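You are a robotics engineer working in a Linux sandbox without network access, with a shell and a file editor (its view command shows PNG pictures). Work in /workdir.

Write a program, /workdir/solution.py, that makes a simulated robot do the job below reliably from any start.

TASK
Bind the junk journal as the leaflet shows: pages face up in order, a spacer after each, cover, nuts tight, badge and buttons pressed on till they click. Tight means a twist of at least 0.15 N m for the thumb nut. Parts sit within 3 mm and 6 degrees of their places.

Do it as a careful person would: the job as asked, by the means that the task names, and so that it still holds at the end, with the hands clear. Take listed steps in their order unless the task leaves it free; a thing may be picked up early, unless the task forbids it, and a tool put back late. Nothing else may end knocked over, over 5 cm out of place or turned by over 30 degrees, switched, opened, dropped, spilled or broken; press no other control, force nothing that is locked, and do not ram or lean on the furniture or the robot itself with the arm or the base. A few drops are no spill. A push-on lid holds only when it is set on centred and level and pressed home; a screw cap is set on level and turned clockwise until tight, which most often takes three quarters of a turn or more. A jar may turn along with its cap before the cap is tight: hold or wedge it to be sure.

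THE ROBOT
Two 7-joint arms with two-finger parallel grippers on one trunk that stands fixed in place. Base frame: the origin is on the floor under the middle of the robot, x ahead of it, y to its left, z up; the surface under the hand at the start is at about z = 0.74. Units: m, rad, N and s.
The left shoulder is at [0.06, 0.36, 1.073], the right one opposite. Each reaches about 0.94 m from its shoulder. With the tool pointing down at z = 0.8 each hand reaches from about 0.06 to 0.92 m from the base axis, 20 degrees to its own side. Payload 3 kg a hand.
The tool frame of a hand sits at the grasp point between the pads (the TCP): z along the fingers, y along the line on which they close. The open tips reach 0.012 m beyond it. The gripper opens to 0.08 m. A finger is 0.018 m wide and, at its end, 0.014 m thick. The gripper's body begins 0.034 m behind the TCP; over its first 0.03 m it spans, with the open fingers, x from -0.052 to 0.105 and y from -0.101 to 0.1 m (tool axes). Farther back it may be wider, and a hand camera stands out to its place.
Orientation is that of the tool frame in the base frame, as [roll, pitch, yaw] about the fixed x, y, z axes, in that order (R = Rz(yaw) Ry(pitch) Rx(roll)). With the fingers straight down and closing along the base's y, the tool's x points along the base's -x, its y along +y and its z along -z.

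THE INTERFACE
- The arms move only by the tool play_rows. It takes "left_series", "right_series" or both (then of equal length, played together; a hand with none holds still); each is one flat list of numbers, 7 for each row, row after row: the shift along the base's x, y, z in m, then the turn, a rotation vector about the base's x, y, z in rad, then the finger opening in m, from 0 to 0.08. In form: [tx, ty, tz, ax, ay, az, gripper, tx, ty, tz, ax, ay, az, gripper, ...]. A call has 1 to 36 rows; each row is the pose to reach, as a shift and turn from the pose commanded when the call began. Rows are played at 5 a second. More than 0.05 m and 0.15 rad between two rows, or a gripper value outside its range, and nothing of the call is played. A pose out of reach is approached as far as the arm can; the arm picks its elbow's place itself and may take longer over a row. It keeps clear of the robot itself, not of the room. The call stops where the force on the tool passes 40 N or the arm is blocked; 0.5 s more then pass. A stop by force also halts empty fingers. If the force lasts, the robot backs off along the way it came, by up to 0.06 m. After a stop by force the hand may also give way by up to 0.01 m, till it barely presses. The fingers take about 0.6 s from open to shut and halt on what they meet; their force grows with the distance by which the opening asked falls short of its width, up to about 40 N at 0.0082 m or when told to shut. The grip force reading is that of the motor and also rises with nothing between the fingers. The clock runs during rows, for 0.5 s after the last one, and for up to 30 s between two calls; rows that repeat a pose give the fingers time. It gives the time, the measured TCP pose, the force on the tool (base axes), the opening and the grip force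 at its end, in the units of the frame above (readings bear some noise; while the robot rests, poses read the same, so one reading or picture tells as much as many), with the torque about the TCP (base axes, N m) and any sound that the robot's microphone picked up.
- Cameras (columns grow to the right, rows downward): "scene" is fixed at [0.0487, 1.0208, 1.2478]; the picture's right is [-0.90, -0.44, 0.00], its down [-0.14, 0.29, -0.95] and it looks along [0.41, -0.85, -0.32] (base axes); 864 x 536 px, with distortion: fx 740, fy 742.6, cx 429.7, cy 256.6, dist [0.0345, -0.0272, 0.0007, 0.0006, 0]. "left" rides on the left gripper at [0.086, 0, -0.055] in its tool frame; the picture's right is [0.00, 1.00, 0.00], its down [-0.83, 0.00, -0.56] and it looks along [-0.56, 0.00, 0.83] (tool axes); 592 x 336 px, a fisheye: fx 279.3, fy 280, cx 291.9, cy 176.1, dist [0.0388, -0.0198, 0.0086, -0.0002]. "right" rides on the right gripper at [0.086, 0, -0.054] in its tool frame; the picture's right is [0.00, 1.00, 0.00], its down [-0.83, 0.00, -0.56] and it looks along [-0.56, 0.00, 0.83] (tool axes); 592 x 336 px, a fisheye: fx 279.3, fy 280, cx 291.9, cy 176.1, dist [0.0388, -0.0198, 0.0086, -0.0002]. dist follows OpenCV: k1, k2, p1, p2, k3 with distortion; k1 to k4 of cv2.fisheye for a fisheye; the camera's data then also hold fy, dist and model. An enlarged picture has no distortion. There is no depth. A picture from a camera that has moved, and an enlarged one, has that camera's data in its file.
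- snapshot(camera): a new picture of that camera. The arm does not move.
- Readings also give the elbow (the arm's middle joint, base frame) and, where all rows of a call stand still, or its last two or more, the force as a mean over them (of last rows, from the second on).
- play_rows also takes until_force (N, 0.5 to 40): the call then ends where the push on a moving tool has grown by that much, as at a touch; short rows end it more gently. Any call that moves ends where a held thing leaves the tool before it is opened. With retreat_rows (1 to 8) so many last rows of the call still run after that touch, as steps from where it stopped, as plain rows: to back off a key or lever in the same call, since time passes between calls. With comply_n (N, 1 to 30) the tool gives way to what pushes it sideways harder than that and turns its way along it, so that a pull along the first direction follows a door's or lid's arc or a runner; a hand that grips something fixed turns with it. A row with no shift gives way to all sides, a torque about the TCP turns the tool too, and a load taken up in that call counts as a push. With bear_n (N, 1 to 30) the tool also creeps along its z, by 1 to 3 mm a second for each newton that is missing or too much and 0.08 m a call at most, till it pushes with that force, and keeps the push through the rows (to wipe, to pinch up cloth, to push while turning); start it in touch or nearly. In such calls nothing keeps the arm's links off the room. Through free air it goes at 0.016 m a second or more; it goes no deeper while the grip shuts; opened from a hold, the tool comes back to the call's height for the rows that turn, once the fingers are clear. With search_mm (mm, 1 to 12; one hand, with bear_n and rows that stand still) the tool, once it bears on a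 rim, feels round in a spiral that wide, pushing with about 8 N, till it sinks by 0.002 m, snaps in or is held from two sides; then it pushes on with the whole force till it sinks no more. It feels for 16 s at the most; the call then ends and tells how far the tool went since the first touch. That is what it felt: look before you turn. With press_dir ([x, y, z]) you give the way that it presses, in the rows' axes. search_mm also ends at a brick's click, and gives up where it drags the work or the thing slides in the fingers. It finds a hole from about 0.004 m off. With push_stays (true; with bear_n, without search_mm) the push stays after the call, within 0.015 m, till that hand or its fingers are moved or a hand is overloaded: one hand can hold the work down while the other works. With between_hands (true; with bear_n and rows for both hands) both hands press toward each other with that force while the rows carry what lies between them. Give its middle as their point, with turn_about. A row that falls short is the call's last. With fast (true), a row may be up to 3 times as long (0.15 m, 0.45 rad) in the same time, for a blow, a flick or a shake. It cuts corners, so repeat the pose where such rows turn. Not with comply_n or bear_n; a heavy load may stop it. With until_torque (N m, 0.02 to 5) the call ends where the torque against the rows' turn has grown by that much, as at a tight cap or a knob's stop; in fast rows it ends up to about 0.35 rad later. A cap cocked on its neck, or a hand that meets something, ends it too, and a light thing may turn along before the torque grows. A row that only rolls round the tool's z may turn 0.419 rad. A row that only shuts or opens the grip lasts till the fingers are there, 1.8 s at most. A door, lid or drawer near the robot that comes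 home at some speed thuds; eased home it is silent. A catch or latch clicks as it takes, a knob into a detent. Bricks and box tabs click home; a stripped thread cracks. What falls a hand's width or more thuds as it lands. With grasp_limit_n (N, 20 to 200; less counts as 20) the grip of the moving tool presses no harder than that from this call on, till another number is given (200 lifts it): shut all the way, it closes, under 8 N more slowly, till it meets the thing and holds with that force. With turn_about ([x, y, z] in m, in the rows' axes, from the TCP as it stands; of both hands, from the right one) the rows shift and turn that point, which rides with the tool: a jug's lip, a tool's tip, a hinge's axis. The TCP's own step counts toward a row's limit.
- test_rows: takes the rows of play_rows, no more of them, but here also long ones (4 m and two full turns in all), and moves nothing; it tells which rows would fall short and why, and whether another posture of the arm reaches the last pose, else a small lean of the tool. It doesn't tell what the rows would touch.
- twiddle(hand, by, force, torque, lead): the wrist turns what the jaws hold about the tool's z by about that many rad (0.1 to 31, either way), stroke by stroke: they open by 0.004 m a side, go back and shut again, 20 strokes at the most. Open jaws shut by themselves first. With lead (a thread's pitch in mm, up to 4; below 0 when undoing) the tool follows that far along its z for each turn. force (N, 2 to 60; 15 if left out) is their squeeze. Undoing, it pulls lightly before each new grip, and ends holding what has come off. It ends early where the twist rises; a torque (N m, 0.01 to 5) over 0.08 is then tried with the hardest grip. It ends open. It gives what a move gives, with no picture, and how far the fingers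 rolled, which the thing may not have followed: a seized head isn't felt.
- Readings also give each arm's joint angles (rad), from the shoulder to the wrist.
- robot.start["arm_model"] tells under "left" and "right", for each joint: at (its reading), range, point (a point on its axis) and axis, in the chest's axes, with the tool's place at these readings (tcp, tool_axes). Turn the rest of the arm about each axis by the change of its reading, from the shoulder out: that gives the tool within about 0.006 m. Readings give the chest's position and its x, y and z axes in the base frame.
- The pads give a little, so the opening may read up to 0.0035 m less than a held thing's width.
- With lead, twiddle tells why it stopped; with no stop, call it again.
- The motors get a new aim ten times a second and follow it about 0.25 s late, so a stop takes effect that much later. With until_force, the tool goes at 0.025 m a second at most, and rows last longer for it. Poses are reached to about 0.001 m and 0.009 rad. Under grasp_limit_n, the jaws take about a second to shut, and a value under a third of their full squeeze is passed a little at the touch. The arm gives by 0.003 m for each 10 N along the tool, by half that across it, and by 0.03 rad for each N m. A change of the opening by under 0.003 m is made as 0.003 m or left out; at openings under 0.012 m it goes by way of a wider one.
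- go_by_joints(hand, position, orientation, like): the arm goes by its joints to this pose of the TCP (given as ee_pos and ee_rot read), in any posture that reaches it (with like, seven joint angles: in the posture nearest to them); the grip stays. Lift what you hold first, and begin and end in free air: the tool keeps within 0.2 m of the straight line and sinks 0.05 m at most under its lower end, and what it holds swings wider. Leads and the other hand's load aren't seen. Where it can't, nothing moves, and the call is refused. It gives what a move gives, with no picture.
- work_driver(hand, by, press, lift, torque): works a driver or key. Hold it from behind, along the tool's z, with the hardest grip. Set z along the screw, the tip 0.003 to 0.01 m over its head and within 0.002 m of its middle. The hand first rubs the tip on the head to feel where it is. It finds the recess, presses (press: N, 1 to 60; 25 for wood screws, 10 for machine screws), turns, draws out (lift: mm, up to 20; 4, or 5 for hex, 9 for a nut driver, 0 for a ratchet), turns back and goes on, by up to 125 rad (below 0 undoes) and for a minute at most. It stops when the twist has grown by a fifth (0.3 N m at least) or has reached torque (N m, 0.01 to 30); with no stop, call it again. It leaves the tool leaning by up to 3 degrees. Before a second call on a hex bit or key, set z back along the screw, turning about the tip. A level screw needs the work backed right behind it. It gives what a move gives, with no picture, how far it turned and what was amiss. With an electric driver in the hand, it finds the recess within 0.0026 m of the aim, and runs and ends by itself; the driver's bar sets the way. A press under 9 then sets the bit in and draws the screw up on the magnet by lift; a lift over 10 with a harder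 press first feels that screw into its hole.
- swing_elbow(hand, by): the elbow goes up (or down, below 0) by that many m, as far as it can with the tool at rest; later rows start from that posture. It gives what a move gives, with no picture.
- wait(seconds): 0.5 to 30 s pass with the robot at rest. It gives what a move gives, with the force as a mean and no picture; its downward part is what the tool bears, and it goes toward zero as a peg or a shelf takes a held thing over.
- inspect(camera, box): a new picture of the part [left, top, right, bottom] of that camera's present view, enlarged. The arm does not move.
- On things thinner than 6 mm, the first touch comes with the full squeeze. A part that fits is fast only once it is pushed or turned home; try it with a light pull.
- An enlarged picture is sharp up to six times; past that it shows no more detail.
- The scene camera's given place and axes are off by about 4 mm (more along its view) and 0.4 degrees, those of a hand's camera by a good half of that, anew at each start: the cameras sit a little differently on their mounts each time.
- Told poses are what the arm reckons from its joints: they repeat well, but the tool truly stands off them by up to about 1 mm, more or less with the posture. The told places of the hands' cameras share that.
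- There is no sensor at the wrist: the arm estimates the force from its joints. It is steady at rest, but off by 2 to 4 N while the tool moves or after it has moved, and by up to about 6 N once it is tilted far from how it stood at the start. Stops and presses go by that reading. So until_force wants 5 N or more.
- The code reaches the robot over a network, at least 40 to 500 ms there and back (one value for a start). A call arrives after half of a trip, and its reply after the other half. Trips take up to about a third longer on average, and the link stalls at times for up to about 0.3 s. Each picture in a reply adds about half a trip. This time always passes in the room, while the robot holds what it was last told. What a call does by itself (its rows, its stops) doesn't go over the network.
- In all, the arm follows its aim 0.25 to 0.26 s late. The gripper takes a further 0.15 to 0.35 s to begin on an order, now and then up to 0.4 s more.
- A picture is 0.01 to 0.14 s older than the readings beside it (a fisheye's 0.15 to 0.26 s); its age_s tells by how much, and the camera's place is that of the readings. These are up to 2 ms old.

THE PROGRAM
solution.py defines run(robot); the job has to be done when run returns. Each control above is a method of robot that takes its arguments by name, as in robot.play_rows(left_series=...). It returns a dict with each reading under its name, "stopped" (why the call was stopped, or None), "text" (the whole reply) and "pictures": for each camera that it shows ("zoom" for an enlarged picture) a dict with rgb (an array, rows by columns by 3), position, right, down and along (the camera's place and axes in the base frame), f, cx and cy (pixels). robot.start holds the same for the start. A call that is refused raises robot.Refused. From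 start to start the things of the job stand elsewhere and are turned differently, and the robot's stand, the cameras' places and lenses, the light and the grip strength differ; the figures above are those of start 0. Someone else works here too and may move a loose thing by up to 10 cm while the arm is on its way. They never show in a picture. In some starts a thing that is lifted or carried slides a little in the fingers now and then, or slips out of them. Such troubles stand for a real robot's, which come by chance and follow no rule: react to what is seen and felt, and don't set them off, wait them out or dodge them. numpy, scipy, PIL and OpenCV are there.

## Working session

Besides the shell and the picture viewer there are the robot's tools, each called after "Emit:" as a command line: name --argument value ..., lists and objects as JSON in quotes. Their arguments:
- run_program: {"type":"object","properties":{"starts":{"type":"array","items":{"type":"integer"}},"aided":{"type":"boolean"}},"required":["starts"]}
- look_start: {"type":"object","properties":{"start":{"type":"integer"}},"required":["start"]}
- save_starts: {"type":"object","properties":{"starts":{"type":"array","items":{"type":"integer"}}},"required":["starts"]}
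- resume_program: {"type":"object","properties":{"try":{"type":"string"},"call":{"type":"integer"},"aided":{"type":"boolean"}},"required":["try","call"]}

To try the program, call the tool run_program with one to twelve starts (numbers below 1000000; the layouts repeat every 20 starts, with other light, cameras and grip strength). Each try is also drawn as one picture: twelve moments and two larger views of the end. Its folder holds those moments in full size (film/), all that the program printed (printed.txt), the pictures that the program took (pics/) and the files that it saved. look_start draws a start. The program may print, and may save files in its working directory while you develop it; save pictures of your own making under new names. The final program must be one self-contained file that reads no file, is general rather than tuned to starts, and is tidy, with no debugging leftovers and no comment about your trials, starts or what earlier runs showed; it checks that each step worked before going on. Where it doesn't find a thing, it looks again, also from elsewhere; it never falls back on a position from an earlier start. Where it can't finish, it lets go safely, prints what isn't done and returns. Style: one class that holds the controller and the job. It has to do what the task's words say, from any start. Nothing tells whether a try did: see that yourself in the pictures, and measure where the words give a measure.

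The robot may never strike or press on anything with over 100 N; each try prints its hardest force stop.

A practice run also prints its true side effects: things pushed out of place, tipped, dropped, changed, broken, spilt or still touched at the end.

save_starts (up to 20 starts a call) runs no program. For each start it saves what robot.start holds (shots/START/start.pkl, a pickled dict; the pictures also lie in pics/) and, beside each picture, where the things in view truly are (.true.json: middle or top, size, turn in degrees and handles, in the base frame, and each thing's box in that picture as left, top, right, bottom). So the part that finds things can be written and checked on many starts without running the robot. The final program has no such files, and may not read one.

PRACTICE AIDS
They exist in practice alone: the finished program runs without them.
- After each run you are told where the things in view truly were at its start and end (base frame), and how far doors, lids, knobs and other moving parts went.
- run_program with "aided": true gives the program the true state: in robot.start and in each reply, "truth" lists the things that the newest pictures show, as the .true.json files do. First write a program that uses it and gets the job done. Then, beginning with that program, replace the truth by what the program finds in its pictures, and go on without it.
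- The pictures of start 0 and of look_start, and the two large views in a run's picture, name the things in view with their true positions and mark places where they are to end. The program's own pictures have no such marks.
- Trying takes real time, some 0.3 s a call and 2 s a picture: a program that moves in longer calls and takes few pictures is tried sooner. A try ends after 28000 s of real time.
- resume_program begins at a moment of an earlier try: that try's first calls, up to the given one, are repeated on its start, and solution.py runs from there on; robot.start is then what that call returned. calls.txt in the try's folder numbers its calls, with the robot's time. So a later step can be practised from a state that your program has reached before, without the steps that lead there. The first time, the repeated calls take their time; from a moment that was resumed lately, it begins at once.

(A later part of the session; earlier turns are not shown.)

```bash
cd /workdir; cat src/1_head.py
```

```text
"""Binds the junk journal: pages and spacers, cover, thumb nuts, badge and buttons.

Lengths are in mm, angles in rad; a pose is a 4 x 4 matrix. A part's frame lies in the middle of
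its underside, with x toward its top end (the cut corners of a page, the crown of the mask).
"""
import collections
import contextlib
import itertools

import cv2
import numpy as np
from scipy.spatial.transform import Rotation

PAGE_ORDER = ("blue", "red", "yellow", "green", "purple")
# The range of hue (degrees), of saturation and of brightness (0 to 1) of each part's upper face.
COLOURS = {"blue": (165, 260, 0.15, 1, 0, 1), "red": (-15, 19, 0.5, 1, 0, 1), "yellow": (32, 62, 0.5, 1, 0.4, 1),
           "green": (68, 160, 0.25, 1, 0, 1), "purple": (265, 343, 0.2, 1, 0, 1), "cover": (0, 360, 0, 0.35, 0, 0.55),
           "spacer": (5, 40, 0.15, 0.8, 0, 1), "badge": (25, 60, 0.4, 1, 0, 1), "nut": (0, 360, 0, 1, 0, 1),
           "button": (0, 360, 0, 0.5, 0.3, 1), "back": (20, 45, 0.3, 0.7, 0.25, 1)}
TWIST = 0.3                       # N m on a nut: twice what counts as tight, as the arm feels it only roughly,
TWIST_PER_GRIP = 0.008            # but no more than this for each N of grip, or the pads slip
TABLE_GUESS = 740.0
TIP = 12.0                        # the fingertips, beyond the tool's frame
SAFE = 96.0                       # height over the table at which the empty hand clears the posts
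LOW = 40.0                        # height at which a carried part clears the racks
FOLDED = 305.0                    # how near the wrist may come to the shoulder
ROOM = 570.0                      # how far to the side of the jig the gripper may go
NEAR_EDGE = -215.0                # how far from the jig toward the robot a part may be slid
NEARBY = 150                      # how far round a part the table is checked for things in the way
BLOCK_TOP, BACK_TOP, POST_TOP, POST_RADIUS = 19.3, 20.0, 76.0, 2.5
SPINE = 19.0
POSTS = ((42.0, SPINE), (-42.0, SPINE))
BADGE_STUD = (0.0, -9.0)
BUTTON_STUDS = ((47.0, -11.0), (-47.0, -11.0))
# The length and width of the raised piece that each page has where the cover has the badge's stud.
ORNAMENTS = {"blue": (29, 29), "red": (42, 26), "yellow": (52, 26), "green": (29, 29), "purple": (42, 26), "cover": (5.7, 5.7)}
SHOULDER = {"left": np.array([60.0, 360.0, 1073.0]), "right": np.array([60.0, -360.0, 1073.0])}
SIDE = {"left": 1.0, "right": -1.0}
OTHER = {"left": "right", "right": "left"}
SIDEWAYS = (0.0, 0.3, 0.0, 2.4, 1.5, 1.5, -1.2)     # the joints of an arm whose hand points at the other
DOWN = np.diag([-1.0, 1.0, -1.0, 1.0])
# The undersides of the gripper's body, its rear box, its camera and its wrist: x from, x to, half width, z.
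GRIPPER = ((-22, 22, 94, -34), (-24, 24, 102, -42), (-54, -24, 45, -44), (74, 111, 15, -50), (-50, 50, 100, -105),
           (-55, 55, 55, -160))
BODY = np.array([(x, y, z) for low, high, half, z in GRIPPER
                 for x in np.linspace(low, high, 8) for y in np.linspace(-half, half, half // 3 + 1)])
FINGER = np.array([(x, y * (14.5 + 0.25 * up), TIP - up) for x in (-9, -3, 3, 9) for y in (0, 0.5, 1) for up in range(0, 46, 5)])


# ---------------------------------------------------------------- poses

def pose(x=0.0, y=0.0, z=0.0, yaw=0.0, pitch=0.0):
    (cos_y, cos_p), (sin_y, sin_p) = np.cos([yaw, pitch]), np.sin([yaw, pitch])
    return np.array([[cos_y * cos_p, -sin_y, cos_y * sin_p, x], [sin_y * cos_p, cos_y, sin_y * sin_p, y], [-sin_p, 0, cos_p, z], [0, 0, 0, 1]])


def nudge(six):
    """The pose of a shift and a rotation vector."""
    matrix = np.eye(4)
    matrix[:3, :3] = cv2.Rodrigues(np.array(six[3:], float))[0]
    matrix[:3, 3] = six[:3]
    return matrix


def six_of(matrix):
    return np.r_[matrix[:3, 3], Rotation.from_matrix(matrix[:3, :3]).as_rotvec()]


def inv(matrix):
    return np.linalg.inv(matrix)


def apply(matrix, points):
    return np.asarray(points, float) @ matrix[:3, :3].T + matrix[:3, 3]


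def yaw_of(matrix):
    return np.arctan2(matrix[1, 0], matrix[0, 0])


def lean_of(matrix):
    return np.arccos(np.clip(abs(matrix[2, 2]), 0.0, 1.0))


def levelled(matrix):
    return pose(*matrix[:3, 3], yaw_of(matrix))


def at_height(matrix, z):
    return pose(z=z - matrix[2, 3]) @ matrix


def wrap(angle, middle=0.0, period=2 * np.pi):
    return (angle - middle + period / 2) % period - period / 2 + middle


def apart(first, second):
    """The level distance between two poses."""
    return np.linalg.norm(first[:2, 3] - second[:2, 3])


def heading(hand, tool):
    """The tool's yaw, unwrapped to the range through which that wrist turns."""
    return wrap(yaw_of(tool @ DOWN), -1.4 * SIDE[hand])


def wrist_of(hand, tool):
    """The way from the shoulder to the wrist."""
    return tool[:3, 3] - 207 * tool[:3, 2] - SHOULDER[hand]


def in_reach(hand, tool):
    wrist = wrist_of(hand, tool)
    roll = SIDE[hand] * (heading(hand, tool) - np.arctan2(wrist[1], wrist[0]))
    return FOLDED < np.linalg.norm(wrist) < 795 and -3.3 < roll < 1.75


def unfolded(hand, tool):
    """The pose, pushed away from the shoulder if the arm would fold up there."""
    wrist = wrist_of(hand, tool)
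    least = np.sqrt(max(FOLDED ** 2 - wrist[2] ** 2, 0))
    return pose(*wrist[:2] * max(0, least / np.linalg.norm(wrist[:2]) - 1)) @ tool


OVERLOOK = pose(z=POST_TOP + 18) @ DOWN     # the tool, in the jig's frame, when its camera checks the book


# ---------------------------------------------------------------- shapes
# Edges are rows of twelve numbers: a point, the edge's direction there, and two normals, of which
# one has to be turned to the camera for the edge to show.

def rim(corners, z, step, face=1, wall=False):
    """Edge samples round an anticlockwise polygon: a face that is turned up (1) or down (-1), and may have a wall."""
    corners = np.array(corners, float)
    rows = []
    for a, b in zip(corners, np.roll(corners, -1, axis=0)):
        length = np.linalg.norm(b - a)
        along = (b - a) / length
        count = max(1, round(length / step))
        for i in range(count):
            other = (along[1], -along[0], 0) if wall and len(rows) % 2 else (0, 0, face)
            rows.append((*(a + (b - a) * (i + 0.5) / count), z, *along, 0, 0, 0, face, *other))
    return np.array(rows)


def box(x, y, half_x, half_y):
    return [(x - half_x, y - half_y), (x + half_x, y - half_y), (x + half_x, y + half_y), (x - half_x, y + half_y)]


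def circle(x, y, radius, count):
    turn = np.arange(count) * 2 * np.pi / count
    return np.c_[x + radius * np.cos(turn), y + radius * np.sin(turn)]


def ring(x, y, radius, z, count, face=1, wall=False):
    return rim(circle(x, y, radius / np.cos(np.pi / count), count), z, np.inf, face, wall)


def slab(corners, height, step, holes=(), count=20):
    return np.vstack([edges for z, face in ((height, 1), (0.0, -1))
                      for edges in [rim(corners, z, step, face, wall=True)] + [ring(x, y, 2.92, z, count, face) for x, y in holes]])


def sight_axes(eye, middle):
    """The direction from a point to eye, the level one across it, and the one that looks up."""
    sight = (eye - middle) / np.linalg.norm(eye - middle)
    across = np.cross([0, 0, 1], sight + 1e-6)
    across /= np.linalg.norm(across)
    return sight, across, np.cross(sight, across)


def flanks(eye, top, radius, length):
    """The two sides of an upright cylinder, as seen from eye, unless that is nearly along it."""
    sight, across, up = sight_axes(eye, np.array(top))
    return [(*(top + side * radius * across - [0, 0, drop]), 0, 0, 1, *sight, *sight)
            for drop in np.arange(0.5, length, 1 / max(up[2], 0.1)) for side in (-1, 1) if up[2] > 0.3]


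def post_edges(eye):
    """The outline of the two round-tipped posts, as seen from eye."""
    rows = []
    for x, y in POSTS:
        ball = np.array([x, y, POST_TOP - POST_RADIUS])
        sight, across, up = sight_axes(eye, ball)
        rows += flanks(eye, ball, POST_RADIUS, 10)
        for turn in np.linspace(0.2, np.pi - 0.2, 8):
            out = np.cos(turn) * across + np.sin(turn) * up
            rows.append((*(ball + POST_RADIUS * out), *np.cross(sight, out), *sight, *sight))
    return rows


def nut_edges(eye):
    return flanks(eye, [0, 0, 11.5], 11.1, 8)


def button_edges(eye):
    """A button's sides, its upper rim where the dome doesn't hide it, and the dome where that stands out."""
    middle, axes = np.array([0, 0, 5.0]), np.array([7.7, 7.7, 4.0])
    sight, across, up = sight_axes(eye, middle)
    points, ray = (BUTTON_RIM[:, :3] - middle) / axes, sight / axes / np.linalg.norm(sight / axes)
    hidden = (points @ ray < 0) & (np.linalg.norm(np.cross(points, ray), axis=1) < 1) & (sight[2] > 0)
    rows = list(BUTTON_RIM[~hidden]) + flanks(eye, middle, 8.5, 5)
    for turn in np.linspace(0.1, np.pi - 0.1, 20):
        out = np.cos(turn) * across + np.sin(turn) * up
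        point = axes ** 2 * out / np.linalg.norm(axes * out)
        if point @ out > 8.5 * np.linalg.norm(out[:2]):
            rows.append((*(middle + point), *np.cross(sight, out), *sight, *sight))
    return rows


BUTTON_RIM = ring(0, 0, 8.5, 5.0, 48, wall=True)
SHEET = [(-68, -28), (59, -28), (68, -19), (68, 19), (59, 28), (-68, 28)]
STRIP = box(0, 0, 53, 7)
PLATE = box(0, 0, 90, 50)
HALF_MASK = [(22.4, 2.2), (21.5, 3.8), (20.2, 5.4), (18.6, 6.8), (16.6, 8.1), (14.8, 8.9), (12.7, 9.8), (8.9, 10.7), (4.2, 11.3),
             (0.6, 11.3), (0.7, 13.3), (0.2, 14.3), (-1.3, 15.1), (-3.4, 15.5), (-5.8, 15.4), (-7.3, 14.8), (-8.7, 14.1), (-9.9, 13.1),
             (-10.6, 11.9), (-10.9, 10.1), (-13.5, 9.3), (-15.9, 8.2), (-17.6, 7.2), (-19.4, 5.8), (-21.5, 3.3), (-22.4, 1.9)]
MASK = [(23.2, 0)] + HALF_MASK + [(-23.2, 0)] + [(x, -y) for x, y in HALF_MASK[::-1]]
BLOCKS = [(x, y, 7.95, 4.2) for x in (-56, 50) for y in (-32.7, 32.7)] + [(x, 0, 4.65, 13.9) for x in (-73.2, 73.2)]

# outline, top: the upper face; edges: all sharp edges; rounded: gives the outline of round features;
# waist: the height at which it is gripped; bite: how far the fingertips reach beyond that;
# least, sure: the score that counts as a sighting, and the evidence from three sides that counts as proof;
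# grain, turns: the steps of a search in place and in yaw.
SHAPES = {
    "jig": dict(outline=PLATE, top=5.0, rounded=post_edges, edges=np.vstack(
        [rim(PLATE, 5.0, 7)] + [rim(box(*block), BLOCK_TOP, 4) for block in BLOCKS] + [ring(0, y, 3.5, 6.4, 10) for y in (-41, 41)])),
    "posts": dict(outline=box(0, 19, 46, 4), top=POST_TOP, rounded=post_edges, edges=np.zeros((0, 12))),
    "foot": dict(top=0.0, edges=rim([(0, -60), (0, 60)], 0.0, 6)),
    "page": dict(outline=SHEET, top=2.5, waist=1.25, bite=2.25, least=0.58, sure=60, grain=2.0, turns=range(0, 360, 3),
                 edges=slab(SHEET, 2.5, 3, POSTS)),
    "cover": dict(outline=SHEET, top=4.0, waist=2.0, bite=3.0, least=0.64, sure=60, grain=2.0, turns=range(0, 360, 3), edges=np.vstack(
        [slab(SHEET, 4.0, 3, POSTS, 12), rim(box(0, 10, 65, 0.65), 4.0, 8), rim(box(*BADGE_STUD, 2.85, 2.85), 7.6, 2)]
        + [ring(x, y, 1.2, 8.9, 6) for x, y in BUTTON_STUDS])),
    "spacer": dict(outline=STRIP, top=6.0, waist=3.0, bite=2.0, least=0.52, sure=40, grain=1.5, turns=range(-90, 90, 3),
                   edges=slab(STRIP, 6.0, 2.5, [(x, 0) for x, _ in POSTS], 24)),
    "nut": dict(outline=circle(0, 0, 11.2, 24), top=12.0, waist=7.5, bite=2.0, least=0.64, sure=65, grain=1.0, turns=[0], rounded=nut_edges,
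                edges=np.vstack([ring(0, 0, 10.7, 12.0, 48, wall=True), ring(0, 0, 3.36, 12.0, 32), ring(0, 0, 10.9, 3.0, 56, -1, wall=True),
                                 ring(0, 0, 6.2, 0.0, 36, -1), ring(0, 0, 3.3, 0.0, 24, -1)])),
    "button": dict(outline=circle(0, 0, 8.5, 24), top=5.0, waist=2.5, bite=1.5, least=0.62, sure=20, grain=0.8, turns=[0], rounded=button_edges,
                   edges=np.vstack([ring(0, 0, 8.45, 0.1, 64, -1, wall=True), ring(0, 0, 2.75, 0.0, 24, -1)])),
    "badge": dict(outline=MASK, top=8.0, waist=4.0, bite=2.0, least=0.48, sure=35, grain=1.2, turns=range(0, 360, 5),
                  edges=np.vstack([slab(MASK, 8.0, 1.5), rim(box(0, 0, 3.45, 3.45), 0.0, 1.0, -1)])),
}


def kind_of(name):
    return "page" if name in PAGE_ORDER + ("back",) else name


def is_round(kind):
    return kind in ("nut", "button")


def is_long(kind):
    return kind in ("page", "cover", "spacer")


def edges_of(kind, eye):
    """The edges of a shape that are turned to eye (in its frame)."""
    shape = SHAPES[kind]
    edges = np.vstack([shape["edges"], np.reshape(shape["rounded"](eye), (-1, 12))]) if "rounded" in shape else shape["edges"]
    sight = eye - edges[:, :3]
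    facing = np.maximum((sight * edges[:, 6:9]).sum(axis=1), (sight * edges[:, 9:]).sum(axis=1))
    return edges[facing > 0.1 * np.linalg.norm(sight, axis=1)]


def middle_of(kind, where):
    return apply(where, [0, 0, SHAPES[kind]["top"] / 2])


def posed(kind, middle, rotation):
    return pose(*middle) @ rotation @ pose(z=-SHAPES[kind]["top"] / 2)


def attitudes(kind, yaws, tilts):
    """A part turned by each of yaws and tipped by each of tilts (degrees): a long one about its length, others any way."""
    sides = circle(0, 0, 1, 2 if is_long(kind) else 12 if is_round(kind) else 8)
    return [pose(yaw=yaw) @ nudge([0, 0, 0, *(np.radians(tilt) * side), 0])
            for tilt in tilts for side in sides[:None if tilt % 180 else 1] for yaw in np.radians(yaws)]


def points_of(kind, where):
    return apply(where, slab(SHAPES[kind]["outline"], SHAPES[kind]["top"], 8)[:, :3])


def settled(kind, where, table):
    """A pose that was found in any attitude, made level and set on the table where it nearly is so."""
    if kind == "spacer" and where[2, 2] < 0:
        where = where @ nudge([0, 0, SHAPES[kind]["top"], np.pi, 0, 0])
    if where[2, 2] < np.cos(0.03 if is_long(kind) else 0.22):
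        return where
    return levelled(at_height(where, table) if where[2, 3] < table + 2.5 else where)


def to_book(x, y):
    """How far a point of the jig's frame lies beside the book."""
    return np.maximum(abs(x) - 68, abs(y) - 28)


def slack_of(kind, shift=3.0, height=3.0, lean=0.05):
    """How far a fit may shift, lift, lean and turn a kind of part."""
    return shift, shift, height, lean, lean, 1e-4 if is_round(kind) else 0.05


# ---------------------------------------------------------------- grips

# The tool's pose, that of the part once the pads are on it, its width there, and whether it can be fitted so.
Grip = collections.namedtuple("Grip", "tool part width ready")


def fingers_at(opening):
    return np.vstack([(FINGER + [0, opening / 2, 0]) * [1, side, 1] for side in (-1, 1)])


def before(tool, way):
    """The pose from which the tool comes down to a grip, with its fingers on both sides of the part."""
    back = np.array([0, 0, 1]) - tool[2, 1] * tool[:3, 1]
    return pose(*way * back / back[2]) @ tool


def jaws_of(name):
    """The places for the pads on a part: the pose between them, the width, the bite, whether it can be fitted so, a price."""
< truncated lines 324-430 >
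...ys for corner in corners]
            enter, leave = np.minimum(*steps).max(axis=-1), np.maximum(*steps).min(axis=-1)
            clear &= (enter > leave) | (enter > 0.99) | (leave < 0)
    return clear


def plan_view(view, plane, half, grain):
    """The picture as drawn on a square of a pose's x-y plane: the colours, and where they are seen."""
    steps = grain * np.arange(-round(half / grain), round(half / grain) + 1)
    points = apply(plane, np.stack(np.meshgrid(steps, steps, [0.0], indexing="ij"), axis=-1)[:, :, 0])
    spread = grain * view["fx"] / np.linalg.norm(plane[:3, 3] - view["camera"][:3, 3])
    image = cv2.GaussianBlur(view["image"], (0, 0), 0.35 * spread) if spread > 1.5 else view["image"]
    seen = cv2.resize(in_sight(view, points[::3, ::3]).astype(np.uint8), points.shape[:2], interpolation=cv2.INTER_NEAREST)
    return sample(image, project(view, apply(inv(view["camera"]), points))), seen > 0


def edge_maps(colours, seen):
    """How clear an edge runs through each cell of a plan view, for each of twelve directions."""
    logs = cv2.GaussianBlur(np.log(colours + 15), (0, 0), 0.7)
    by_x, by_y = np.gradient(logs, axis=(0, 1))
    xx, xy, yy = (np.einsum("ijk,ijk->ij", a, b) for a, b in ((by_x, by_x), (by_x, by_y), (by_y, by_y)))
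    slopes = [np.sqrt(abs(xx * cos ** 2 + 2 * xy * cos * sin + yy * sin ** 2)) for cos, sin in circle(0, 0, 1, 24)[:12].tolist()]
    clear = [np.maximum(slopes[index - 6] - slopes[index], 0) for index in range(12)]
    return [np.where(seen, value / (value + 0.05), np.float32(0.25)) for value in clear]


def stencil(kind, where, eye, walls):
    """A shape's edges, cast from eye onto the x-y plane: their places, and which of twelve directions they have."""
    edges = edges_of(kind, apply(inv(where), eye))
    edges = edges[walls | ((edges[:, 8] > 0) & (abs(edges[:, 5]) < 0.9))]
    ends = apply(where, [edges[:, :3], edges[:, :3] + 0.1 * edges[:, 3:6]])
    start, end = eye[:2] + (ends[..., :2] - eye[:2]) * eye[2] / (eye[2] - ends[..., 2:])
    return start, np.round(np.arctan2(*(end - start).T[::-1]) * 12 / np.pi).astype(int) % 12


def matches(view, kind, guesses, span, grain, walls=False):
    """Yields, best first, how well and at which pose a shape's edges show, within span of one of the guesses."""
    plane, half = pose(*apply(guesses[0], [0, 0, SHAPES[kind]["top"]])), round(span / grain)
    eye = view["camera"][:3, 3] - plane[:3, 3]
    stencils = [stencil(kind, pose(*-plane[:3, 3]) @ guess, eye, walls) for guess in guesses]
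    maps = edge_maps(*plan_view(view, plane, max(abs(places).max() for places, _ in stencils) + span + 2 * grain, grain))
    peaks = []
    for guess, (places, directions) in zip(guesses, stencils):
        scores = np.zeros((2 * half + 1, 2 * half + 1), np.float32)
        corners = np.round(places / grain).astype(int) + len(maps[0]) // 2 - half
        for (i, j), direction in zip(corners.tolist(), directions):
            scores += maps[direction][i:i + len(scores), j:j + len(scores)]
        cells = np.argwhere(scores == cv2.dilate(scores, np.ones((5, 5), np.uint8)))
        cells = cells[np.argsort(-scores[tuple(cells.T)])[:12]]
        peaks += [(float(scores[i, j]) / len(places), i - half, j - half, guess) for i, j in cells]
    for score, i, j, guess in sorted(peaks, key=lambda peak: -peak[0]):
        step = grain * (1 - (guess[2, 3] - guesses[0][2, 3]) / eye[2])
        yield score, pose(step * i, step * j) @ guess


def distinct(found, count, gap, lever=0.0):
    """The first matches that differ by more than gap; a turn counts as the way it makes at the end of lever."""
    kept = []
    for score, where in itertools.islice(found, 400):
        if all(np.hypot(apart(where, other), lever * np.linalg.norm((where - other)[:3, :2])) > gap for _, other in kept):
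            kept.append((score, where))
            if len(kept) == count:
                break
    return kept


def turned(where, degrees):
    return [where @ pose(yaw=yaw) for yaw in np.radians(degrees)]


def along_sight(view, kind, where, z):
    """The pose at height z that looks the same from the camera, but for its size."""
    eye, top = view["camera"][:3, 3], apply(where, [0, 0, SHAPES[kind]["top"]])
    return pose(*(eye - top) * (z - where[2, 3]) / (eye[2] - top[2])) @ where


def trace(view, kind, where, reach):
    """Looks across each edge that should show, as far as reach, for the edge in the picture.

    Gives the model's points, the pixels found, the directions looked along, the pixels to a mm,
    and the edges' contrast (zero where there is none).
    """
    edges = edges_of(kind, apply(inv(where), view["camera"][:3, 3]))
    edges = edges[in_sight(view, apply(where, edges[:, :3]))]
    if len(edges) < 12:
        return None
    to_camera = inv(view["camera"]) @ where
    points = apply(to_camera, edges[:, :3])
    pixels = project(view, points)
    along = project(view, apply(to_camera, edges[:, :3] + 0.1 * edges[:, 3:6])) - pixels
    along /= np.linalg.norm(along, axis=1, keepdims=True)
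    across = along[:, ::-1] * [-1, 1]
    scale = view["fx"] / np.linalg.norm(points, axis=1)
    width = np.maximum(reach * scale, 1.0)[:, None]
    count = int(4 * width.max()) + 6
    offsets = 0.5 * np.arange(-count, count + 1)
    line = pixels[:, None] + offsets[:, None] * across[:, None]
    stride = np.clip(0.15 * scale, 0.7, 2.0)[:, None, None] * along[:, None]
    profile = sum(sample(view["image"], line + i * stride) for i in range(-2, 3)) / 5
    slope = np.linalg.norm(profile[:, 4:] - profile[:, :-4], axis=2)
    contrast = (slope / (profile[:, 2:-2].mean(axis=2) + 40))[:, 1:-1]
    before, middle, after, offsets = slope[:, :-2], slope[:, 1:-1], slope[:, 2:], offsets[3:-3]
    merit = (middle >= before) * (middle > after) * (contrast > 0.035) * contrast / (contrast + 0.15)
    merit = merit * np.exp(-0.5 * (offsets / width) ** 2) * (abs(offsets) < 2 * width + 1)
    peak = np.arange(len(edges)), merit.argmax(axis=1)
    bend = np.minimum(before[peak] - 2 * middle[peak] + after[peak], -1e-6)
    found = offsets[peak[1]] + np.clip(0.25 * (before[peak] - after[peak]) / bend, -0.5, 0.5)
    return edges[:, :3], pixels + found[:, None] * across, across, scale, contrast[peak] * (merit[peak] > 0)


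def solve(misfit, start, slack, tolerance):
    """Robust least squares; slack is how far each unknown is expected to stray from zero."""
    values, slack = np.array(start, float), np.array(slack, float)
    for _ in range(4):
        errors, weights = misfit(values)
        slopes = np.array([(misfit(values + step)[0] - errors) / 1e-3 for step in np.diag(1e-3 * slack)]).T
        weights = weights / (1 + (errors / tolerance) ** 2) / tolerance ** 2
        normal = slopes.T @ (weights[:, None] * slopes) + np.eye(len(values))
        values -= slack * np.linalg.solve(normal, slopes.T @ (weights * errors) + values / slack)
    return values


def edge_errors(view, where, traced):
    """The distances in mm between traced edges and those of the model, and their weights."""
    points, found, across, scale, contrast = traced
    pixels = project(view, apply(inv(view["camera"]) @ where, points))
    return ((pixels - found) * across).sum(axis=1) / scale, contrast / (contrast + 0.1)


def fit(views, kind, guess, slack, reach=1.5):
    """Lays a shape's edges on those in the pictures; gives its pose and the share of edges found there."""
    values = np.zeros(6)
    for width in np.geomspace(reach, 0.25, 6):
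        traces = [(view, trace(view, kind, guess @ nudge(values), width)) for view in views]
        traces = [(view, traced) for view, traced in traces if traced]
        if not traces:
            return guess, 0.0

        def misfit(trial):
            where = guess @ nudge(trial)
            return np.hstack([edge_errors(view, where, traced) for view, traced in traces])

        values = solve(misfit, values, slack, 0.5 * width)
    where = guess @ nudge(values)
    return where, share_of(views, kind, where)


def agreement(view, kind, where):
    """For each edge that should show, how clearly it does: 0 to 1."""
    traced = trace(view, kind, where, 0.25)
    if traced is None:
        return np.zeros(1)
    errors, weights = edge_errors(view, where, traced)
    return weights * (abs(errors) < np.maximum(0.45 if kind == "nut" else 0.27, 0.9 / traced[3]))


def share_of(views, kind, where):
    return np.median([np.mean(agreement(view, kind, where) > 0) for view in views])


def clearness(view, kind, where):
    return agreement(view, kind, where).mean()


def evidence(views, kind, where):
    """Grows with every edge that shows, and falls with every one that should and doesn't."""
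    return sum((agreement(view, kind, where) - 0.33).sum() for view in views)


def locate(view, kind, guesses, span, slack):
    """The clearest of the fits that begin at the best matches near the guesses."""
    starts = distinct(matches(view, kind, guesses, span, 0.5, walls=True), 6, 1.5, 20)
    fits = [fit([view], kind, start, slack, reach=1.0) for _, start in starts]
    return max(fits, key=lambda found: clearness(view, kind, found[0]))


def has_colour(view, name, where):
    """Whether the upper face of what lies there has the colour of that part."""
    shape = SHAPES[kind_of(name)]
    points = apply(where, [(part * x, part * y, shape["top"]) for part in (0.6, 0.7, 0.85)
                           for x, y in rim(shape["outline"], 0, 4)[:, :2]])
    seen = in_sight(view, points)
    if seen.mean() < 0.3:
        return False
    colours = sample(view["image"], project(view, apply(inv(view["camera"]), points[seen]))[None])
    hue, saturation, brightness = cv2.cvtColor(np.median(colours, axis=1)[None] / 255, cv2.COLOR_RGB2HSV)[0, 0]
    lows, highs = np.reshape(COLOURS[name], (3, 2)).T
    values = np.array([lows[0] + (hue - lows[0]) % 360, saturation, min(brightness, 1)])
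    glares = name == "badge" and brightness > 0.9
    return glares or bool(((lows <= values) & (values <= highs)).all())


def may_be(view, name, where):
    return has_colour(view, name, where) or (kind_of(name) in ("page", "cover") and has_colour(view, "back", where))


def sightings(view, kind, middle, span):
    """The scores and poses, best first, of what has the outline of a kind of part, within span of a point on the table."""
    shape = SHAPES[kind]
    rough = [found for z in ((3.0, 14.0) if is_long(kind) else (0.0,)) for found in distinct(matches(
        view, kind, turned(pose(z=z) @ pose(*middle), shape["turns"]), span, shape["grain"]), 12, 10)]
    fine = {"badge": range(0, 360, 3), "spacer": range(-3, 4), "nut": [0], "button": [0]}.get(kind, [*range(-3, 4), *range(177, 184)])
    found = []
    for score, where in distinct(sorted(rough, key=lambda item: -item[0]), 24, 10):
        if score > 0.42:
            guesses = [guess for z in ((0, 5, 9.5, 14) if is_long(kind) else (0,))
                       for guess in turned(along_sight(view, kind, where, middle[2] + z), fine)]
            found.append(next(matches(view, kind, guesses, 4, 0.6)))
    return sorted([item for item in found if item[0] > shape["least"]], key=lambda item: -item[0])


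def suspects(view, name, middle, span):
    """The poses, best first, of what may be that part in any attitude, within span of a point on the table."""
    kind = kind_of(name)
    found = []
    for tilts in {"spacer": ([0], [90]), "badge": ([0], [40, 75])}.get(
            kind, ([0, 25], [40, 52], [65, 78]) if is_long(kind) else ([0, 180], [30, 60, 90, 120, 150])):
        rotations = attitudes(kind, [0] if is_round(kind) else range(0, 180, 3) if is_long(kind) else range(0, 360, 8), tilts)
        for z in (6, 22, 45, 68) if is_long(kind) else (8, 62):
            guesses = [posed(kind, middle + [0, 0, z], rotation) for rotation in rotations]
            rough = matches(view, kind, guesses, span, max(SHAPES[kind]["grain"], 1.0), walls=kind not in ("page", "cover"))
            found += [where for _, where in distinct(rough, 10, 8) if may_be(view, name, where)]
    fits = [fit([view], kind, where, slack_of(kind, 4, 10, 0.15), reach=2.0)[0] for where in found]
    return sorted([(evidence([view], kind, where), where) for where in fits], key=lambda item: -item[0])


def examine(view, kind, rough, table):
    """The fits, best first, of a part in any attitude and at any height on the sight line to a rough pose."""
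    yaws = [0] if is_round(kind) else np.degrees(yaw_of(rough)) + np.add.outer((0, 180), (0, -1.5, 1.5) if is_long(kind) else (0, -6, 6)).ravel()
    rotations = attitudes(kind, yaws, range(0, 181, 12 if is_long(kind) else 15 if is_round(kind) else 22))
    eye, middle = view["camera"][:3, 3], middle_of(kind, rough)
    middles = [eye + (middle - eye) * (eye[2] - table - z) / (eye[2] - middle[2]) for z in (5, 15, 30, 48, 68)]
    guesses = [posed(kind, point, rotation) for point in middles for rotation in rotations]
    starts = distinct(matches(view, kind, guesses, 7, 0.9 if is_long(kind) else 0.5, walls=True), 16, 4, 15)
    fits = [fit([view], kind, start, slack_of(kind, 4, 10, 0.15), reach=2.5 if is_long(kind) else 1.2)[0] for _, start in starts]
    return sorted(fits, key=lambda where: -evidence([view], kind, where))


def triangulate(views, kind, poses):
    """The poses that fit all the pictures, starting from poses that fit the first."""
    for where in poses:
        guesses = [along_sight(views[0], kind, where, where[2, 3] + rise) for rise in sorted(range(-16, 17, 2), key=abs)]
        _, start = next(matches(views[1], kind, guesses, 1.2, 0.6, walls=True))
        yield fit(views, kind, start, slack_of(kind, 3, 3, 0.15), reach=1.5)[0]


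def clutter_map(view, plane, half):
    """How clear an edge lies at each mm of a square of the plane: the borders of things show, soft shadows don't."""
    return np.clip(4 * np.max(edge_maps(*plan_view(view, plane, half, 1.0)), axis=0) - 2, 0, 1)


def footprint(points):
    """The cells of a map of the surroundings that lie within the hull of some points."""
    hull = cv2.convexHull(np.round(points[:, 1::-1] + NEARBY).astype(np.int32))
    return cv2.fillConvexPoly(np.zeros((2 * NEARBY + 1,) * 2, np.uint8), hull, 1)


def surroundings(view, kind, where):
    """The plane on which a part rests, and the clutter on it, but for the part itself."""
    plane = pose(*middle_of(kind, where)[:2], points_of(kind, where)[:, 2].min())
    eye, points = apply(inv(plane), view["camera"][:3, 3]), points_of(kind, inv(plane) @ where)
    own = footprint(np.vstack([points, eye + (points - eye) * eye[2] / (eye[2] - points[:, 2:])]))
    clutter = clutter_map(view, plane, NEARBY) * (cv2.distanceTransform(1 - own, cv2.DIST_L2, 3) > 3.5)
    return plane, cv2.GaussianBlur(clutter, (0, 0), 2.0)


class Slipped(Exception):
    """The part has left the fingers."""


class Unfinished(Exception):
    """A step could not be done."""
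```

```bash
cd /workdir; cat src/2_ctrl.py
```

```text
class Binder:
    """The controller of both arms and the job. One hand works at a time; the other is parked."""

    def __init__(self, robot):
        self.robot = robot
        self.reading = robot.start
        self.mounts, self.lenses = {}, robot.start["pictures"]
        for self.hand in ("right", "left"):
            axes = np.array(robot.start["arm_model"][self.hand]["tool_axes"]) @ robot.start["chest axes"]
            tool = self.tool()
            tool[:3, :3] = Rotation.from_matrix(axes.T).as_matrix()
            self.mounts[self.hand] = inv(tool) @ told_camera(self.lenses[self.hand])
        self.mount_errors = {hand: np.eye(4) for hand in SIDE}
        self.opening = 80.0
        self.heard = ""
        self.table = TABLE_GUESS
        self.jig, self.jig_for = None, {}
        self.play_in_jig = np.eye(4)      # the loose back cover, in the jig's frame
        self.leaflet = pose(x=130)        # its foot, in the jig's frame: close behind until it has been seen
        self.fitted = []                  # the names and places of the parts on the book
        self.hints = {name: [] for name in COLOURS}     # where such parts were seen
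        self.upset = set()                # the parts that may lie any way up
        self.held = None                  # the part in the fingers, in the tool's frame
        self.grip_width = None
        self.resting_place = None         # where that part can be put down

    # ------------------------------------------------------------ arms

    def tool(self):
        tool = pose(*np.multiply(self.reading[self.hand + "_ee_pos"], 1000))
        tool[:3, :3] = Rotation.from_euler("xyz", self.reading[self.hand + "_ee_rot"]).as_matrix()
        return tool

    def width(self):
        return 1000 * self.reading[self.hand + "_width"]

    def heading(self, tool):
        return heading(self.hand, tool)

    def rows_of(self, tools):
        start = self.tool()
        series = []
        for tool in tools:
            turn = Rotation.from_matrix(tool[:3, :3] @ start[:3, :3].T).as_rotvec()
            series += [*(tool[:3, 3] - start[:3, 3]) / 1000, *turn, self.opening / 1000]
        return {self.hand + "_series": [float(value) for value in series]}

    def play(self, tools, **options):
        """Plays one row for each tool pose; gives the reason of a stop, if any."""
        self.reading = self.robot.play_rows(**self.rows_of(tools), **options)
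        self.heard += str(self.reading.get("heard", ""))
        stop = self.reading["stopped"]
        if self.held is not None and (self.width() < 0.6 * self.grip_width or "left the tool" in str(stop)):
            raise Slipped
        return stop

    def path(self, goals, pace):
        """Poses along straight lines through the goals, less than pace mm and a row's turn apart."""
        tools, last = [], self.tool()
        for goal in goals:
            turn = self.heading(goal) - self.heading(last)
            lean = six_of(inv(last) @ pose(yaw=-turn) @ goal)[3:]
            shift = goal[:3, 3] - last[:3, 3]
            count = int(max(np.linalg.norm(shift) / pace, (abs(turn) + np.linalg.norm(lean)) / 0.135)) + 1
            for part in np.arange(1, count + 1) / count:
                tool = pose(yaw=part * turn) @ last @ nudge([0, 0, 0, *(part * lean)])
                tool[:3, 3] = last[:3, 3] + part * shift
                tools.append(tool)
            last = goal
        return tools

    def move(self, *goals, pace=40.0, rest=1, **options):
        """Goes through the goals by pace mm a row; gives the reason of a stop, if any."""
        for _ in range(8):
            tools = self.path(goals, pace)
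            rows, goals = tools[:22], tools[22:]
            stop = self.play(rows + ([] if goals else rows[-1:] * rest), **options)
            if stop or not goals:
                break
        return stop

    def raised(self, tool):
        lowest = apply(tool, np.vstack([BODY, fingers_at(80)]))[:, 2].min()
        return pose(z=max(0, self.table + SAFE - lowest)) @ tool

    def can_reach(self, goal):
        tools = self.path([unfolded(self.hand, self.raised(goal))], 60.0)[::-3][::-1] + [goal]
        return "short" not in self.robot.test_rows(**self.rows_of(tools))["text"]

    def settle(self, goal):
        """Goes to the goal and takes out what the arm fell short by."""
        for _ in range(4):
            self.move(goal, pace=15.0, rest=2)
            error = six_of(inv(goal) @ self.tool())
            if np.linalg.norm(error[:2]) < 0.3 and abs(error[2]) < 0.5 and np.linalg.norm(error[3:]) < 0.004:
                break

    def lower(self, goal, force=8):
        """Goes straight on to the goal, slowly at the end, or until it touches; gives the way that is left."""
        back = self.tool()[:3, 3] - goal[:3, 3]
        back /= np.linalg.norm(back)
        last, left = np.inf, (self.tool() - goal)[:3, 3] @ back
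        while left < last - 0.8:
            goals = [pose(*way * back) @ goal for way in (7.5, 6.0, 4.5, 3.0, 1.5) if way < left - 0.7]
            stop = self.move(*goals, goal, pace=5.0, until_force=force)
            last, left = left, (self.tool() - goal)[:3, 3] @ back
            if not stop:
                break
        return left

    def lift(self, height, pace=10.0):
        self.move(pose(z=height) @ self.tool(), pace=pace, rest=0)

    def cruise(self, *goals):
        """Goes through the goals and round the shoulder, and brings the elbow back up if it has drifted aside."""
        way = self.path(goals, 38.0)
        self.move(*[unfolded(self.hand, tool) for tool in way[:-1]], way[-1], rest=3)
        wrist = wrist_of(self.hand, self.tool())
        elbow = np.multiply(self.reading[self.hand + "_elbow"], 1000) - SHOULDER[self.hand]
        aside = abs(wrist[0] * elbow[1] - wrist[1] * elbow[0]) / np.linalg.norm(wrist[:2])
        self.note("   elbow", self.hand, aside, np.linalg.norm(wrist), np.array(self.reading[self.hand + "_joint angles"]))
        if aside > 120 and np.linalg.norm(wrist) > FOLDED + 60:
            self.reading = self.robot.swing_elbow(hand=self.hand, by=0.3)
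            self.note("   swung", np.array(self.reading[self.hand + "_joint angles"]), self.reading["stopped"])

    def swing_to(self, goal, like=None):
        """In free air: goes to the goal by the joints, into a posture like the one given, or like the first."""
        angles = Rotation.from_matrix(goal[:3, :3]).as_euler("xyz")
        with contextlib.suppress(self.robot.Refused):
            self.reading = self.robot.go_by_joints(hand=self.hand, position=(goal[:3, 3] / 1000).tolist(), orientation=angles.tolist(),
                                                   like=list(like or self.robot.start[self.hand + "_joint angles"]))
        self.note("   joints", self.hand, np.array(self.reading[self.hand + "_joint angles"]), six_of(inv(goal) @ self.tool()), self.reading["stopped"])
        self.move(goal)

    def travel(self, goal):
        """Goes up, over and down to the goal, clear of the posts."""
        start, goals = self.tool(), []
        if apart(start, goal) > 15 or np.linalg.norm(six_of(inv(start) @ goal)[3:]) > 0.3:
            goals = [self.raised(tool) for tool in (start, goal) if self.raised(tool)[2, 3] > tool[2, 3] + 3]
        self.cruise(*goals, goal)

    def carry(self, kind, goal):
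        """Takes the part in the hand to the goal: over the book, but low elsewhere, so that it can't fall far."""
        points = np.vstack([points_of(kind, self.held), fingers_at(self.grip_width), BODY])
        goals = []
        for tool in [self.tool()] + self.path([goal], 35.0):
            x, y, z = apply(inv(self.jig) @ tool, points).T
            floor = np.clip(POST_TOP + 12 - 1.5 * (to_book(x, y) - 15), LOW, POST_TOP + 12)
            goals.append(pose(z=(floor - z).max()) @ tool)
        self.cruise(*goals, goal)

    def ease_off(self):
        """Lifts the fingertips just clear of what they touch."""
        touch = self.tool()[2, 3]
        for _ in range(6):
            if self.tool()[2, 3] < touch + 0.55:
                self.move(pose(z=0.7) @ self.tool())

    def feel(self, spot):
        """Sets the left fingertip of the open hand on a spot; gives how far over it the touch comes."""
        self.opening = 80.0
        tool = spot @ pose(y=-40, z=TIP) @ DOWN
        self.move(at_height(tool, max(self.tool()[2, 3], tool[2, 3] + 10)), pace=10.0, rest=3)
        rise = self.lower(pose(z=-4) @ tool, force=6) - 4
        self.note("touch", rise)
        self.lift(10)
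        return rise

    def set_fingers(self, opening):
        self.opening = opening
        return self.play([self.tool()] * 3)

    def parking(self):
        side = SIDE[self.hand]
        aside = 430 if self.jig is None else max(430, side * self.jig[1, 3] + 450)
        return pose(360, side * aside, self.table + 280) @ DOWN

    def park(self):
        self.opening = 80.0
        self.travel(self.parking())

    def use(self, hand):
        """Gets the other arm out of the way, and takes the jig's place as this arm reckons it."""
        if hand != self.hand:
            self.park()
            self.hand = hand
        if hand in self.jig_for:
            self.jig = self.jig_for[hand]
            self.table = self.jig[2, 3]

    # ------------------------------------------------------------ cameras

    def view_of(self, picture):
        told = told_camera(picture)
        return dict(camera=told @ self.mount_errors[self.hand], tool=told @ inv(self.mounts[self.hand]),
                    opening=self.width(), image=cv2.GaussianBlur(picture["rgb"].astype(np.float32), (0, 0), 0.7),
                    fx=picture["f"], fy=picture.get("fy", picture["f"]), cx=picture["cx"], cy=picture["cy"],
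                    dist=picture.get("dist"))

    def close_up(self, points):
        """An enlarged picture that takes in these points."""
        lens = self.view_of(self.lenses[self.hand])
        camera = self.tool() @ self.mounts[self.hand] @ self.mount_errors[self.hand]
        pixels = project(lens, apply(inv(camera), points))
        size = np.array(lens["image"].shape[1::-1])
        middle = np.clip((pixels.min(axis=0) + pixels.max(axis=0)) / 2, 30, size - 30)
        half = np.maximum(np.ptp(pixels, axis=0) / 2, 40)
        corners = np.r_[np.maximum(middle - half, 0), np.minimum(middle + half, size)]
        reply = self.robot.inspect(camera=self.hand, box=[int(value) for value in corners])
        return self.view_of(reply["pictures"]["zoom"])

    def close_up_of(self, kind, where, margin=6.0):
        shape = SHAPES[kind]
        half_x, half_y = np.abs(shape["outline"]).max(axis=0) + margin
        return self.close_up(apply(where, [(x, y, shape["top"]) for x, y in box(0, 0, half_x, half_y)]))

    def close_up_round(self, kind, where):
        """An enlarged picture that takes in the part, whichever way it is turned."""
        half = np.abs(SHAPES[kind]["outline"]).max() + 18
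        return self.close_up([middle_of(kind, where) + (x, y, 0) for x, y in box(0, 0, half, half)])

    def aim(self, point, distance, yaw=0.0, pitch=0.6):
        """Points the camera at a point, from straight above as far as pitch (0.6) and the arm's reach allow."""
        for lean in np.arange(pitch, -0.31, -0.1):
            tool = pose(yaw=yaw, pitch=lean) @ DOWN
            tool[:3, 3] = point - apply(tool @ self.mounts[self.hand], [0, 0, distance])
            if in_reach(self.hand, tool):
                break
        self.opening = 80.0
        self.travel(tool)

    # ------------------------------------------------------------ the jig

    def find_jig(self):
        for x, y in ((580, -130), (480, -250), (680, -50), (580, -350), (580, 100)):
            self.use("right" if y < 0 else "left")
            self.aim(np.array([x, y, self.table]), 410)
            view = self.view_of(self.robot.snapshot(camera=self.hand)["pictures"][self.hand])
            _, guess = next(matches(view, "jig", turned(pose(x, y, self.table), range(-24, 25, 3)), 230, 2.0))
            view = self.close_up_of("jig", guess, margin=25)
            guess, share = locate(view, "jig", turned(guess, np.arange(-3, 3.1, 0.5)), 12, slack_of("jig"))
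            if share > 0.6:
                self.jig = at_height(levelled(guess), self.table)
                return
        raise Unfinished("the jig with the back cover was not found")

    def sight_jig(self):
        """The camera's pose, and the jig's in its frame; None if the picture doesn't tell."""
        view = self.close_up(apply(self.jig, [(x, y, 5) for x, y in box(0, 0, 96, 56)] + [(1.2 * x, y, POST_TOP + 5) for x, y in POSTS]))
        guesses = [guess for z in (0, -4, 4) for guess in turned(pose(z=z) @ self.jig, (0, -0.7, 0.7))]
        where, share = locate(view, "jig", guesses, 10, slack_of("jig"))
        self.note("jig", share)
        return (view["camera"], inv(view["camera"]) @ where) if share > 0.6 else None

    def calibrate(self, hand):
        """Finds how the camera sits on the hand, and where this arm meets the jig, from several sides."""
        self.use(hand)
        looks = []
        for turn, pitch in ((0.0, 0.6), (0.9, 0.2), (-0.9, 0.2), (0.0, -0.15), (0.5, 0.5), (-0.5, 0.5), (0.4, 0.0)):
            if len(looks) < 4:
                self.aim(apply(self.jig, [0, 0, 25]), 235, yaw_of(self.jig) + turn, pitch)
                looks += filter(None, [self.sight_jig()])
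        for back in (0, 10, 20):
            self.travel(self.jig @ pose(x=-back, z=back) @ OVERLOOK)
            overlook = self.sight_jig()
            if overlook:
                break
        if len(looks) < 4 or not overlook:
            raise Unfinished("the %s camera could not be calibrated on the jig" % hand)

        def misfit(values):
            jig = self.jig @ nudge(values[6:])
            errors = np.hstack([six_of(inv(jig) @ camera @ nudge(values[:6]) @ seen) * [1, 1, 1, 300, 300, 300]
                                for camera, seen in looks + [overlook]])
            return errors, np.ones_like(errors)

        slack = [2.5, 2.5, 4] + [0.005] * 3 + [8, 8, 3, 5e-4, 5e-4, 0.03]
        values = solve(misfit, solve(misfit, np.zeros(12), slack, 3.0), slack, 0.4)
        mount_error = nudge(values[:6])
        camera, seen = overlook
        tips = camera @ mount_error @ seen @ pose(y=SPINE, z=POST_TOP)
        jig = levelled(tips) @ pose(y=-SPINE, z=-POST_TOP)
        self.note("calibrated", hand, values * ([1] * 3 + [1000] * 3 + [1] * 3 + [1000] * 3), six_of(jig), misfit(values)[0].std())

        # A touch on the back cover tells how the heights that the camera gives stand to the fingertips.
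        rise = self.feel(jig @ pose(y=7, z=BACK_TOP))
        if abs(rise) > 3.5:
            raise Unfinished("the back cover was not felt where it was seen")
        self.mount_errors[hand] = inv(self.mounts[hand]) @ pose(z=-rise) @ self.mounts[hand] @ mount_error
        self.jig_for[hand] = pose(z=rise) @ jig
        self.use(hand)
```

```bash
cd /workdir; sed -n 320,435p src/1_head.py
```

```text
def jaws_of(name):
    """The places for the pads on a part: the pose between them, the width, the bite, whether it can be fitted so, a price."""
    kind = kind_of(name)
    shape = SHAPES[kind]
    shifts = (0, -35, 35, -56, 56) if kind == "spacer" else (0, -10, 10, -50, 50) if is_long(kind) else (0,)
    for turn, shift in itertools.product(np.radians(range(0, 360, 180 if is_long(kind) else 10)), shifts):
        across = np.array(shape["outline"]) @ (-np.sin(turn), np.cos(turn))
        ready = abs(shift) < 12 and (turn == 0 or kind == "spacer" or is_round(kind))
        jaws = pose(yaw=turn) @ pose(shift, (across.max() + across.min()) / 2, shape["waist"])
        yield jaws, np.ptp(across), shape["bite"], ready, 0.12 * abs(shift)
        if is_long(kind) and (kind == "spacer" or abs(shift) > 12):
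            for half_turn in (0, np.pi):
                by_faces = jaws @ nudge([0, across.max() - 4, 0, -np.pi / 2, 0, 0]) @ pose(yaw=half_turn)
                yield by_faces, shape["top"], 3.0, False, 2 + 0.05 * abs(shift)
    if name in ORNAMENTS:
        for quarter in range(4):
            jaws = pose(*BADGE_STUD, shape["top"] + 3, quarter * np.pi / 2)
            yield jaws, ORNAMENTS[name][1 - quarter % 2], 2.0, False, 1 + 2 * (quarter % 2)


def grips_on(name, where, table):
    """The grips on a part as it lies, with their prices. The pads may swing a narrow, slanting part into line."""
    kind = kind_of(name)
    for jaws, width, bite, ready, price in jaws_of(name):
        frame = where @ jaws
        if where[2, 2] < 0 and jaws[2, 3] > SHAPES[kind]["top"]:
            continue
        if where[2, 2] < -0.3 and not is_long(kind):
            bite = 0.0      # the other hand needs the other half
        upright = np.arctan2(frame[2, 0], frame[2, 2])
        ready = ready and (is_long(kind) or where[2, 3] < table + 1 and where[2, 2] > 0.999)
        if abs(upright) > 0.6:
            frame, ready = frame @ pose(pitch=upright), False
        slant, most = np.arcsin(np.clip(frame[2, 1], -1, 1)), np.arcsin(min(0.7, 12 / width))
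        for swing in [0.0] + [np.clip(slant, -most, most)] * int(abs(slant) > 0.12):
            swung = frame @ nudge([0, 0, 0, -swing, 0, 0])
            for pitch in (0.0, -0.35, 0.35, 0.6) + (-0.5, 0.85) * int(where[2, 2] < 0.8):
                # The lower corner of a pitched finger reaches past the middle of the contact.
                corner = swung @ pose(np.sign(pitch) * max(0, 9 - 11.5 * abs(pitch)), 0, -bite - 3 * abs(pitch), 0, pitch)
                tool = corner @ pose(-9 * np.sign(pitch), 0, TIP - width / 2 * abs(np.sin(swing)) * 0.5) @ DOWN
                tool[2, 3] += max(0, table - 1 - apply(tool, fingers_at(width))[:, 2].min())
                if lean_of(swung) < 0.7:
                    grip = Grip(tool, swung @ inv(frame) @ where, width, ready and not pitch and not swing)
                    yield grip, price + 8 * abs(pitch) * max(where[2, 2], 0) + 8 * abs(swing) + 6 * abs(slant - swing)


def is_backward(held):
    """Whether a part that is held so turns its face away from the gripper."""
    return held[2, 2] > 0.65


def unloading(kind, held, width, most=1.35):
    """How to set down a part that is held so, as nearly face up as the table lets the gripper lean.

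    Gives the tool's pose in the frame of the place, and the tilt that is left.
    """
    face = (DOWN @ held)[:3, 2]
    tilt = np.arccos(np.clip(face[2], -1, 1))
    axis = np.array([face[1], 1e-6 - face[0], 0])
    axis /= np.linalg.norm(axis)
    square = pose(yaw=-yaw_of(nudge([0, 0, 0, *(tilt * axis)]) @ DOWN @ held))
    bodies = points_of(kind, held), fingers_at(width), BODY
    for lean in np.linspace(min(tilt, most), 0, 28):
        tool = square @ nudge([0, 0, 0, *(lean * axis)]) @ DOWN
        lows = [(points @ tool[2, :3]).min() + margin for points, margin in zip(bodies, (0, 3, -7))]
        if lows[0] - min(lows) < 6:
            break
    return pose(*-middle_of(kind, tool @ held)[:2], -min(lows)) @ tool, tilt - lean


# ---------------------------------------------------------------- pictures

def told_camera(picture):
    camera = pose(*np.multiply(picture["position"], 1000))
    camera[:3, :3] = Rotation.from_matrix(np.c_[picture["right"], picture["down"], picture["along"]]).as_matrix()
    return camera


def project(view, points):
    """Pixels of points given in the camera's frame."""
    x, y, z = np.moveaxis(points, -1, 0)
    if view["dist"] is None:
        scale = 1 / np.maximum(z, 1.0)
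    else:
        radius = np.maximum(np.hypot(x, y), 1e-9)
        angle = np.arctan2(radius, z)
        scale = angle * np.polyval([*view["dist"][::-1], 1.0], angle ** 2) / radius
    return np.stack([view["cx"] + view["fx"] * x * scale, view["cy"] + view["fy"] * y * scale], axis=-1)


def sample(image, pixels):
    pixels = pixels.astype(np.float32)
    return cv2.remap(image, pixels[..., 0], pixels[..., 1], cv2.INTER_LINEAR, borderMode=cv2.BORDER_REPLICATE)


def in_sight(view, points):
    """Which points of the base frame lie in the picture and are not hidden by the gripper."""
    seen = apply(inv(view["camera"]), points)
    pixels = project(view, seen)
    height, width = view["image"].shape[:2]
    clear = (seen[..., 2] > 10) & ((pixels > 3) & (pixels < [width - 4, height - 4])).all(axis=-1)
    to_tool = inv(view["tool"])
    eye = apply(to_tool, view["camera"][:3, 3])
    rays = apply(to_tool, points) - eye + 1e-9
    half = view["opening"] / 2
    for side in (-1, 1):
        for corners in (((-10, half - 0.3, -6), (10, half + 15.5, 13)), ((-12, half + 7, -38), (12, half + 26, -5)),
                        ((-24, -1, -90), (24, 104, -35))):
            steps = [(np.multiply(corner, (1, side, 1)) - eye) / rays for corner in corners]
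            enter, leave = np.minimum(*steps).max(axis=-1), np.maximum(*steps).min(axis=-1)
            clear &= (enter > leave) | (enter > 0.99) | (leave < 0)
    return clear
```

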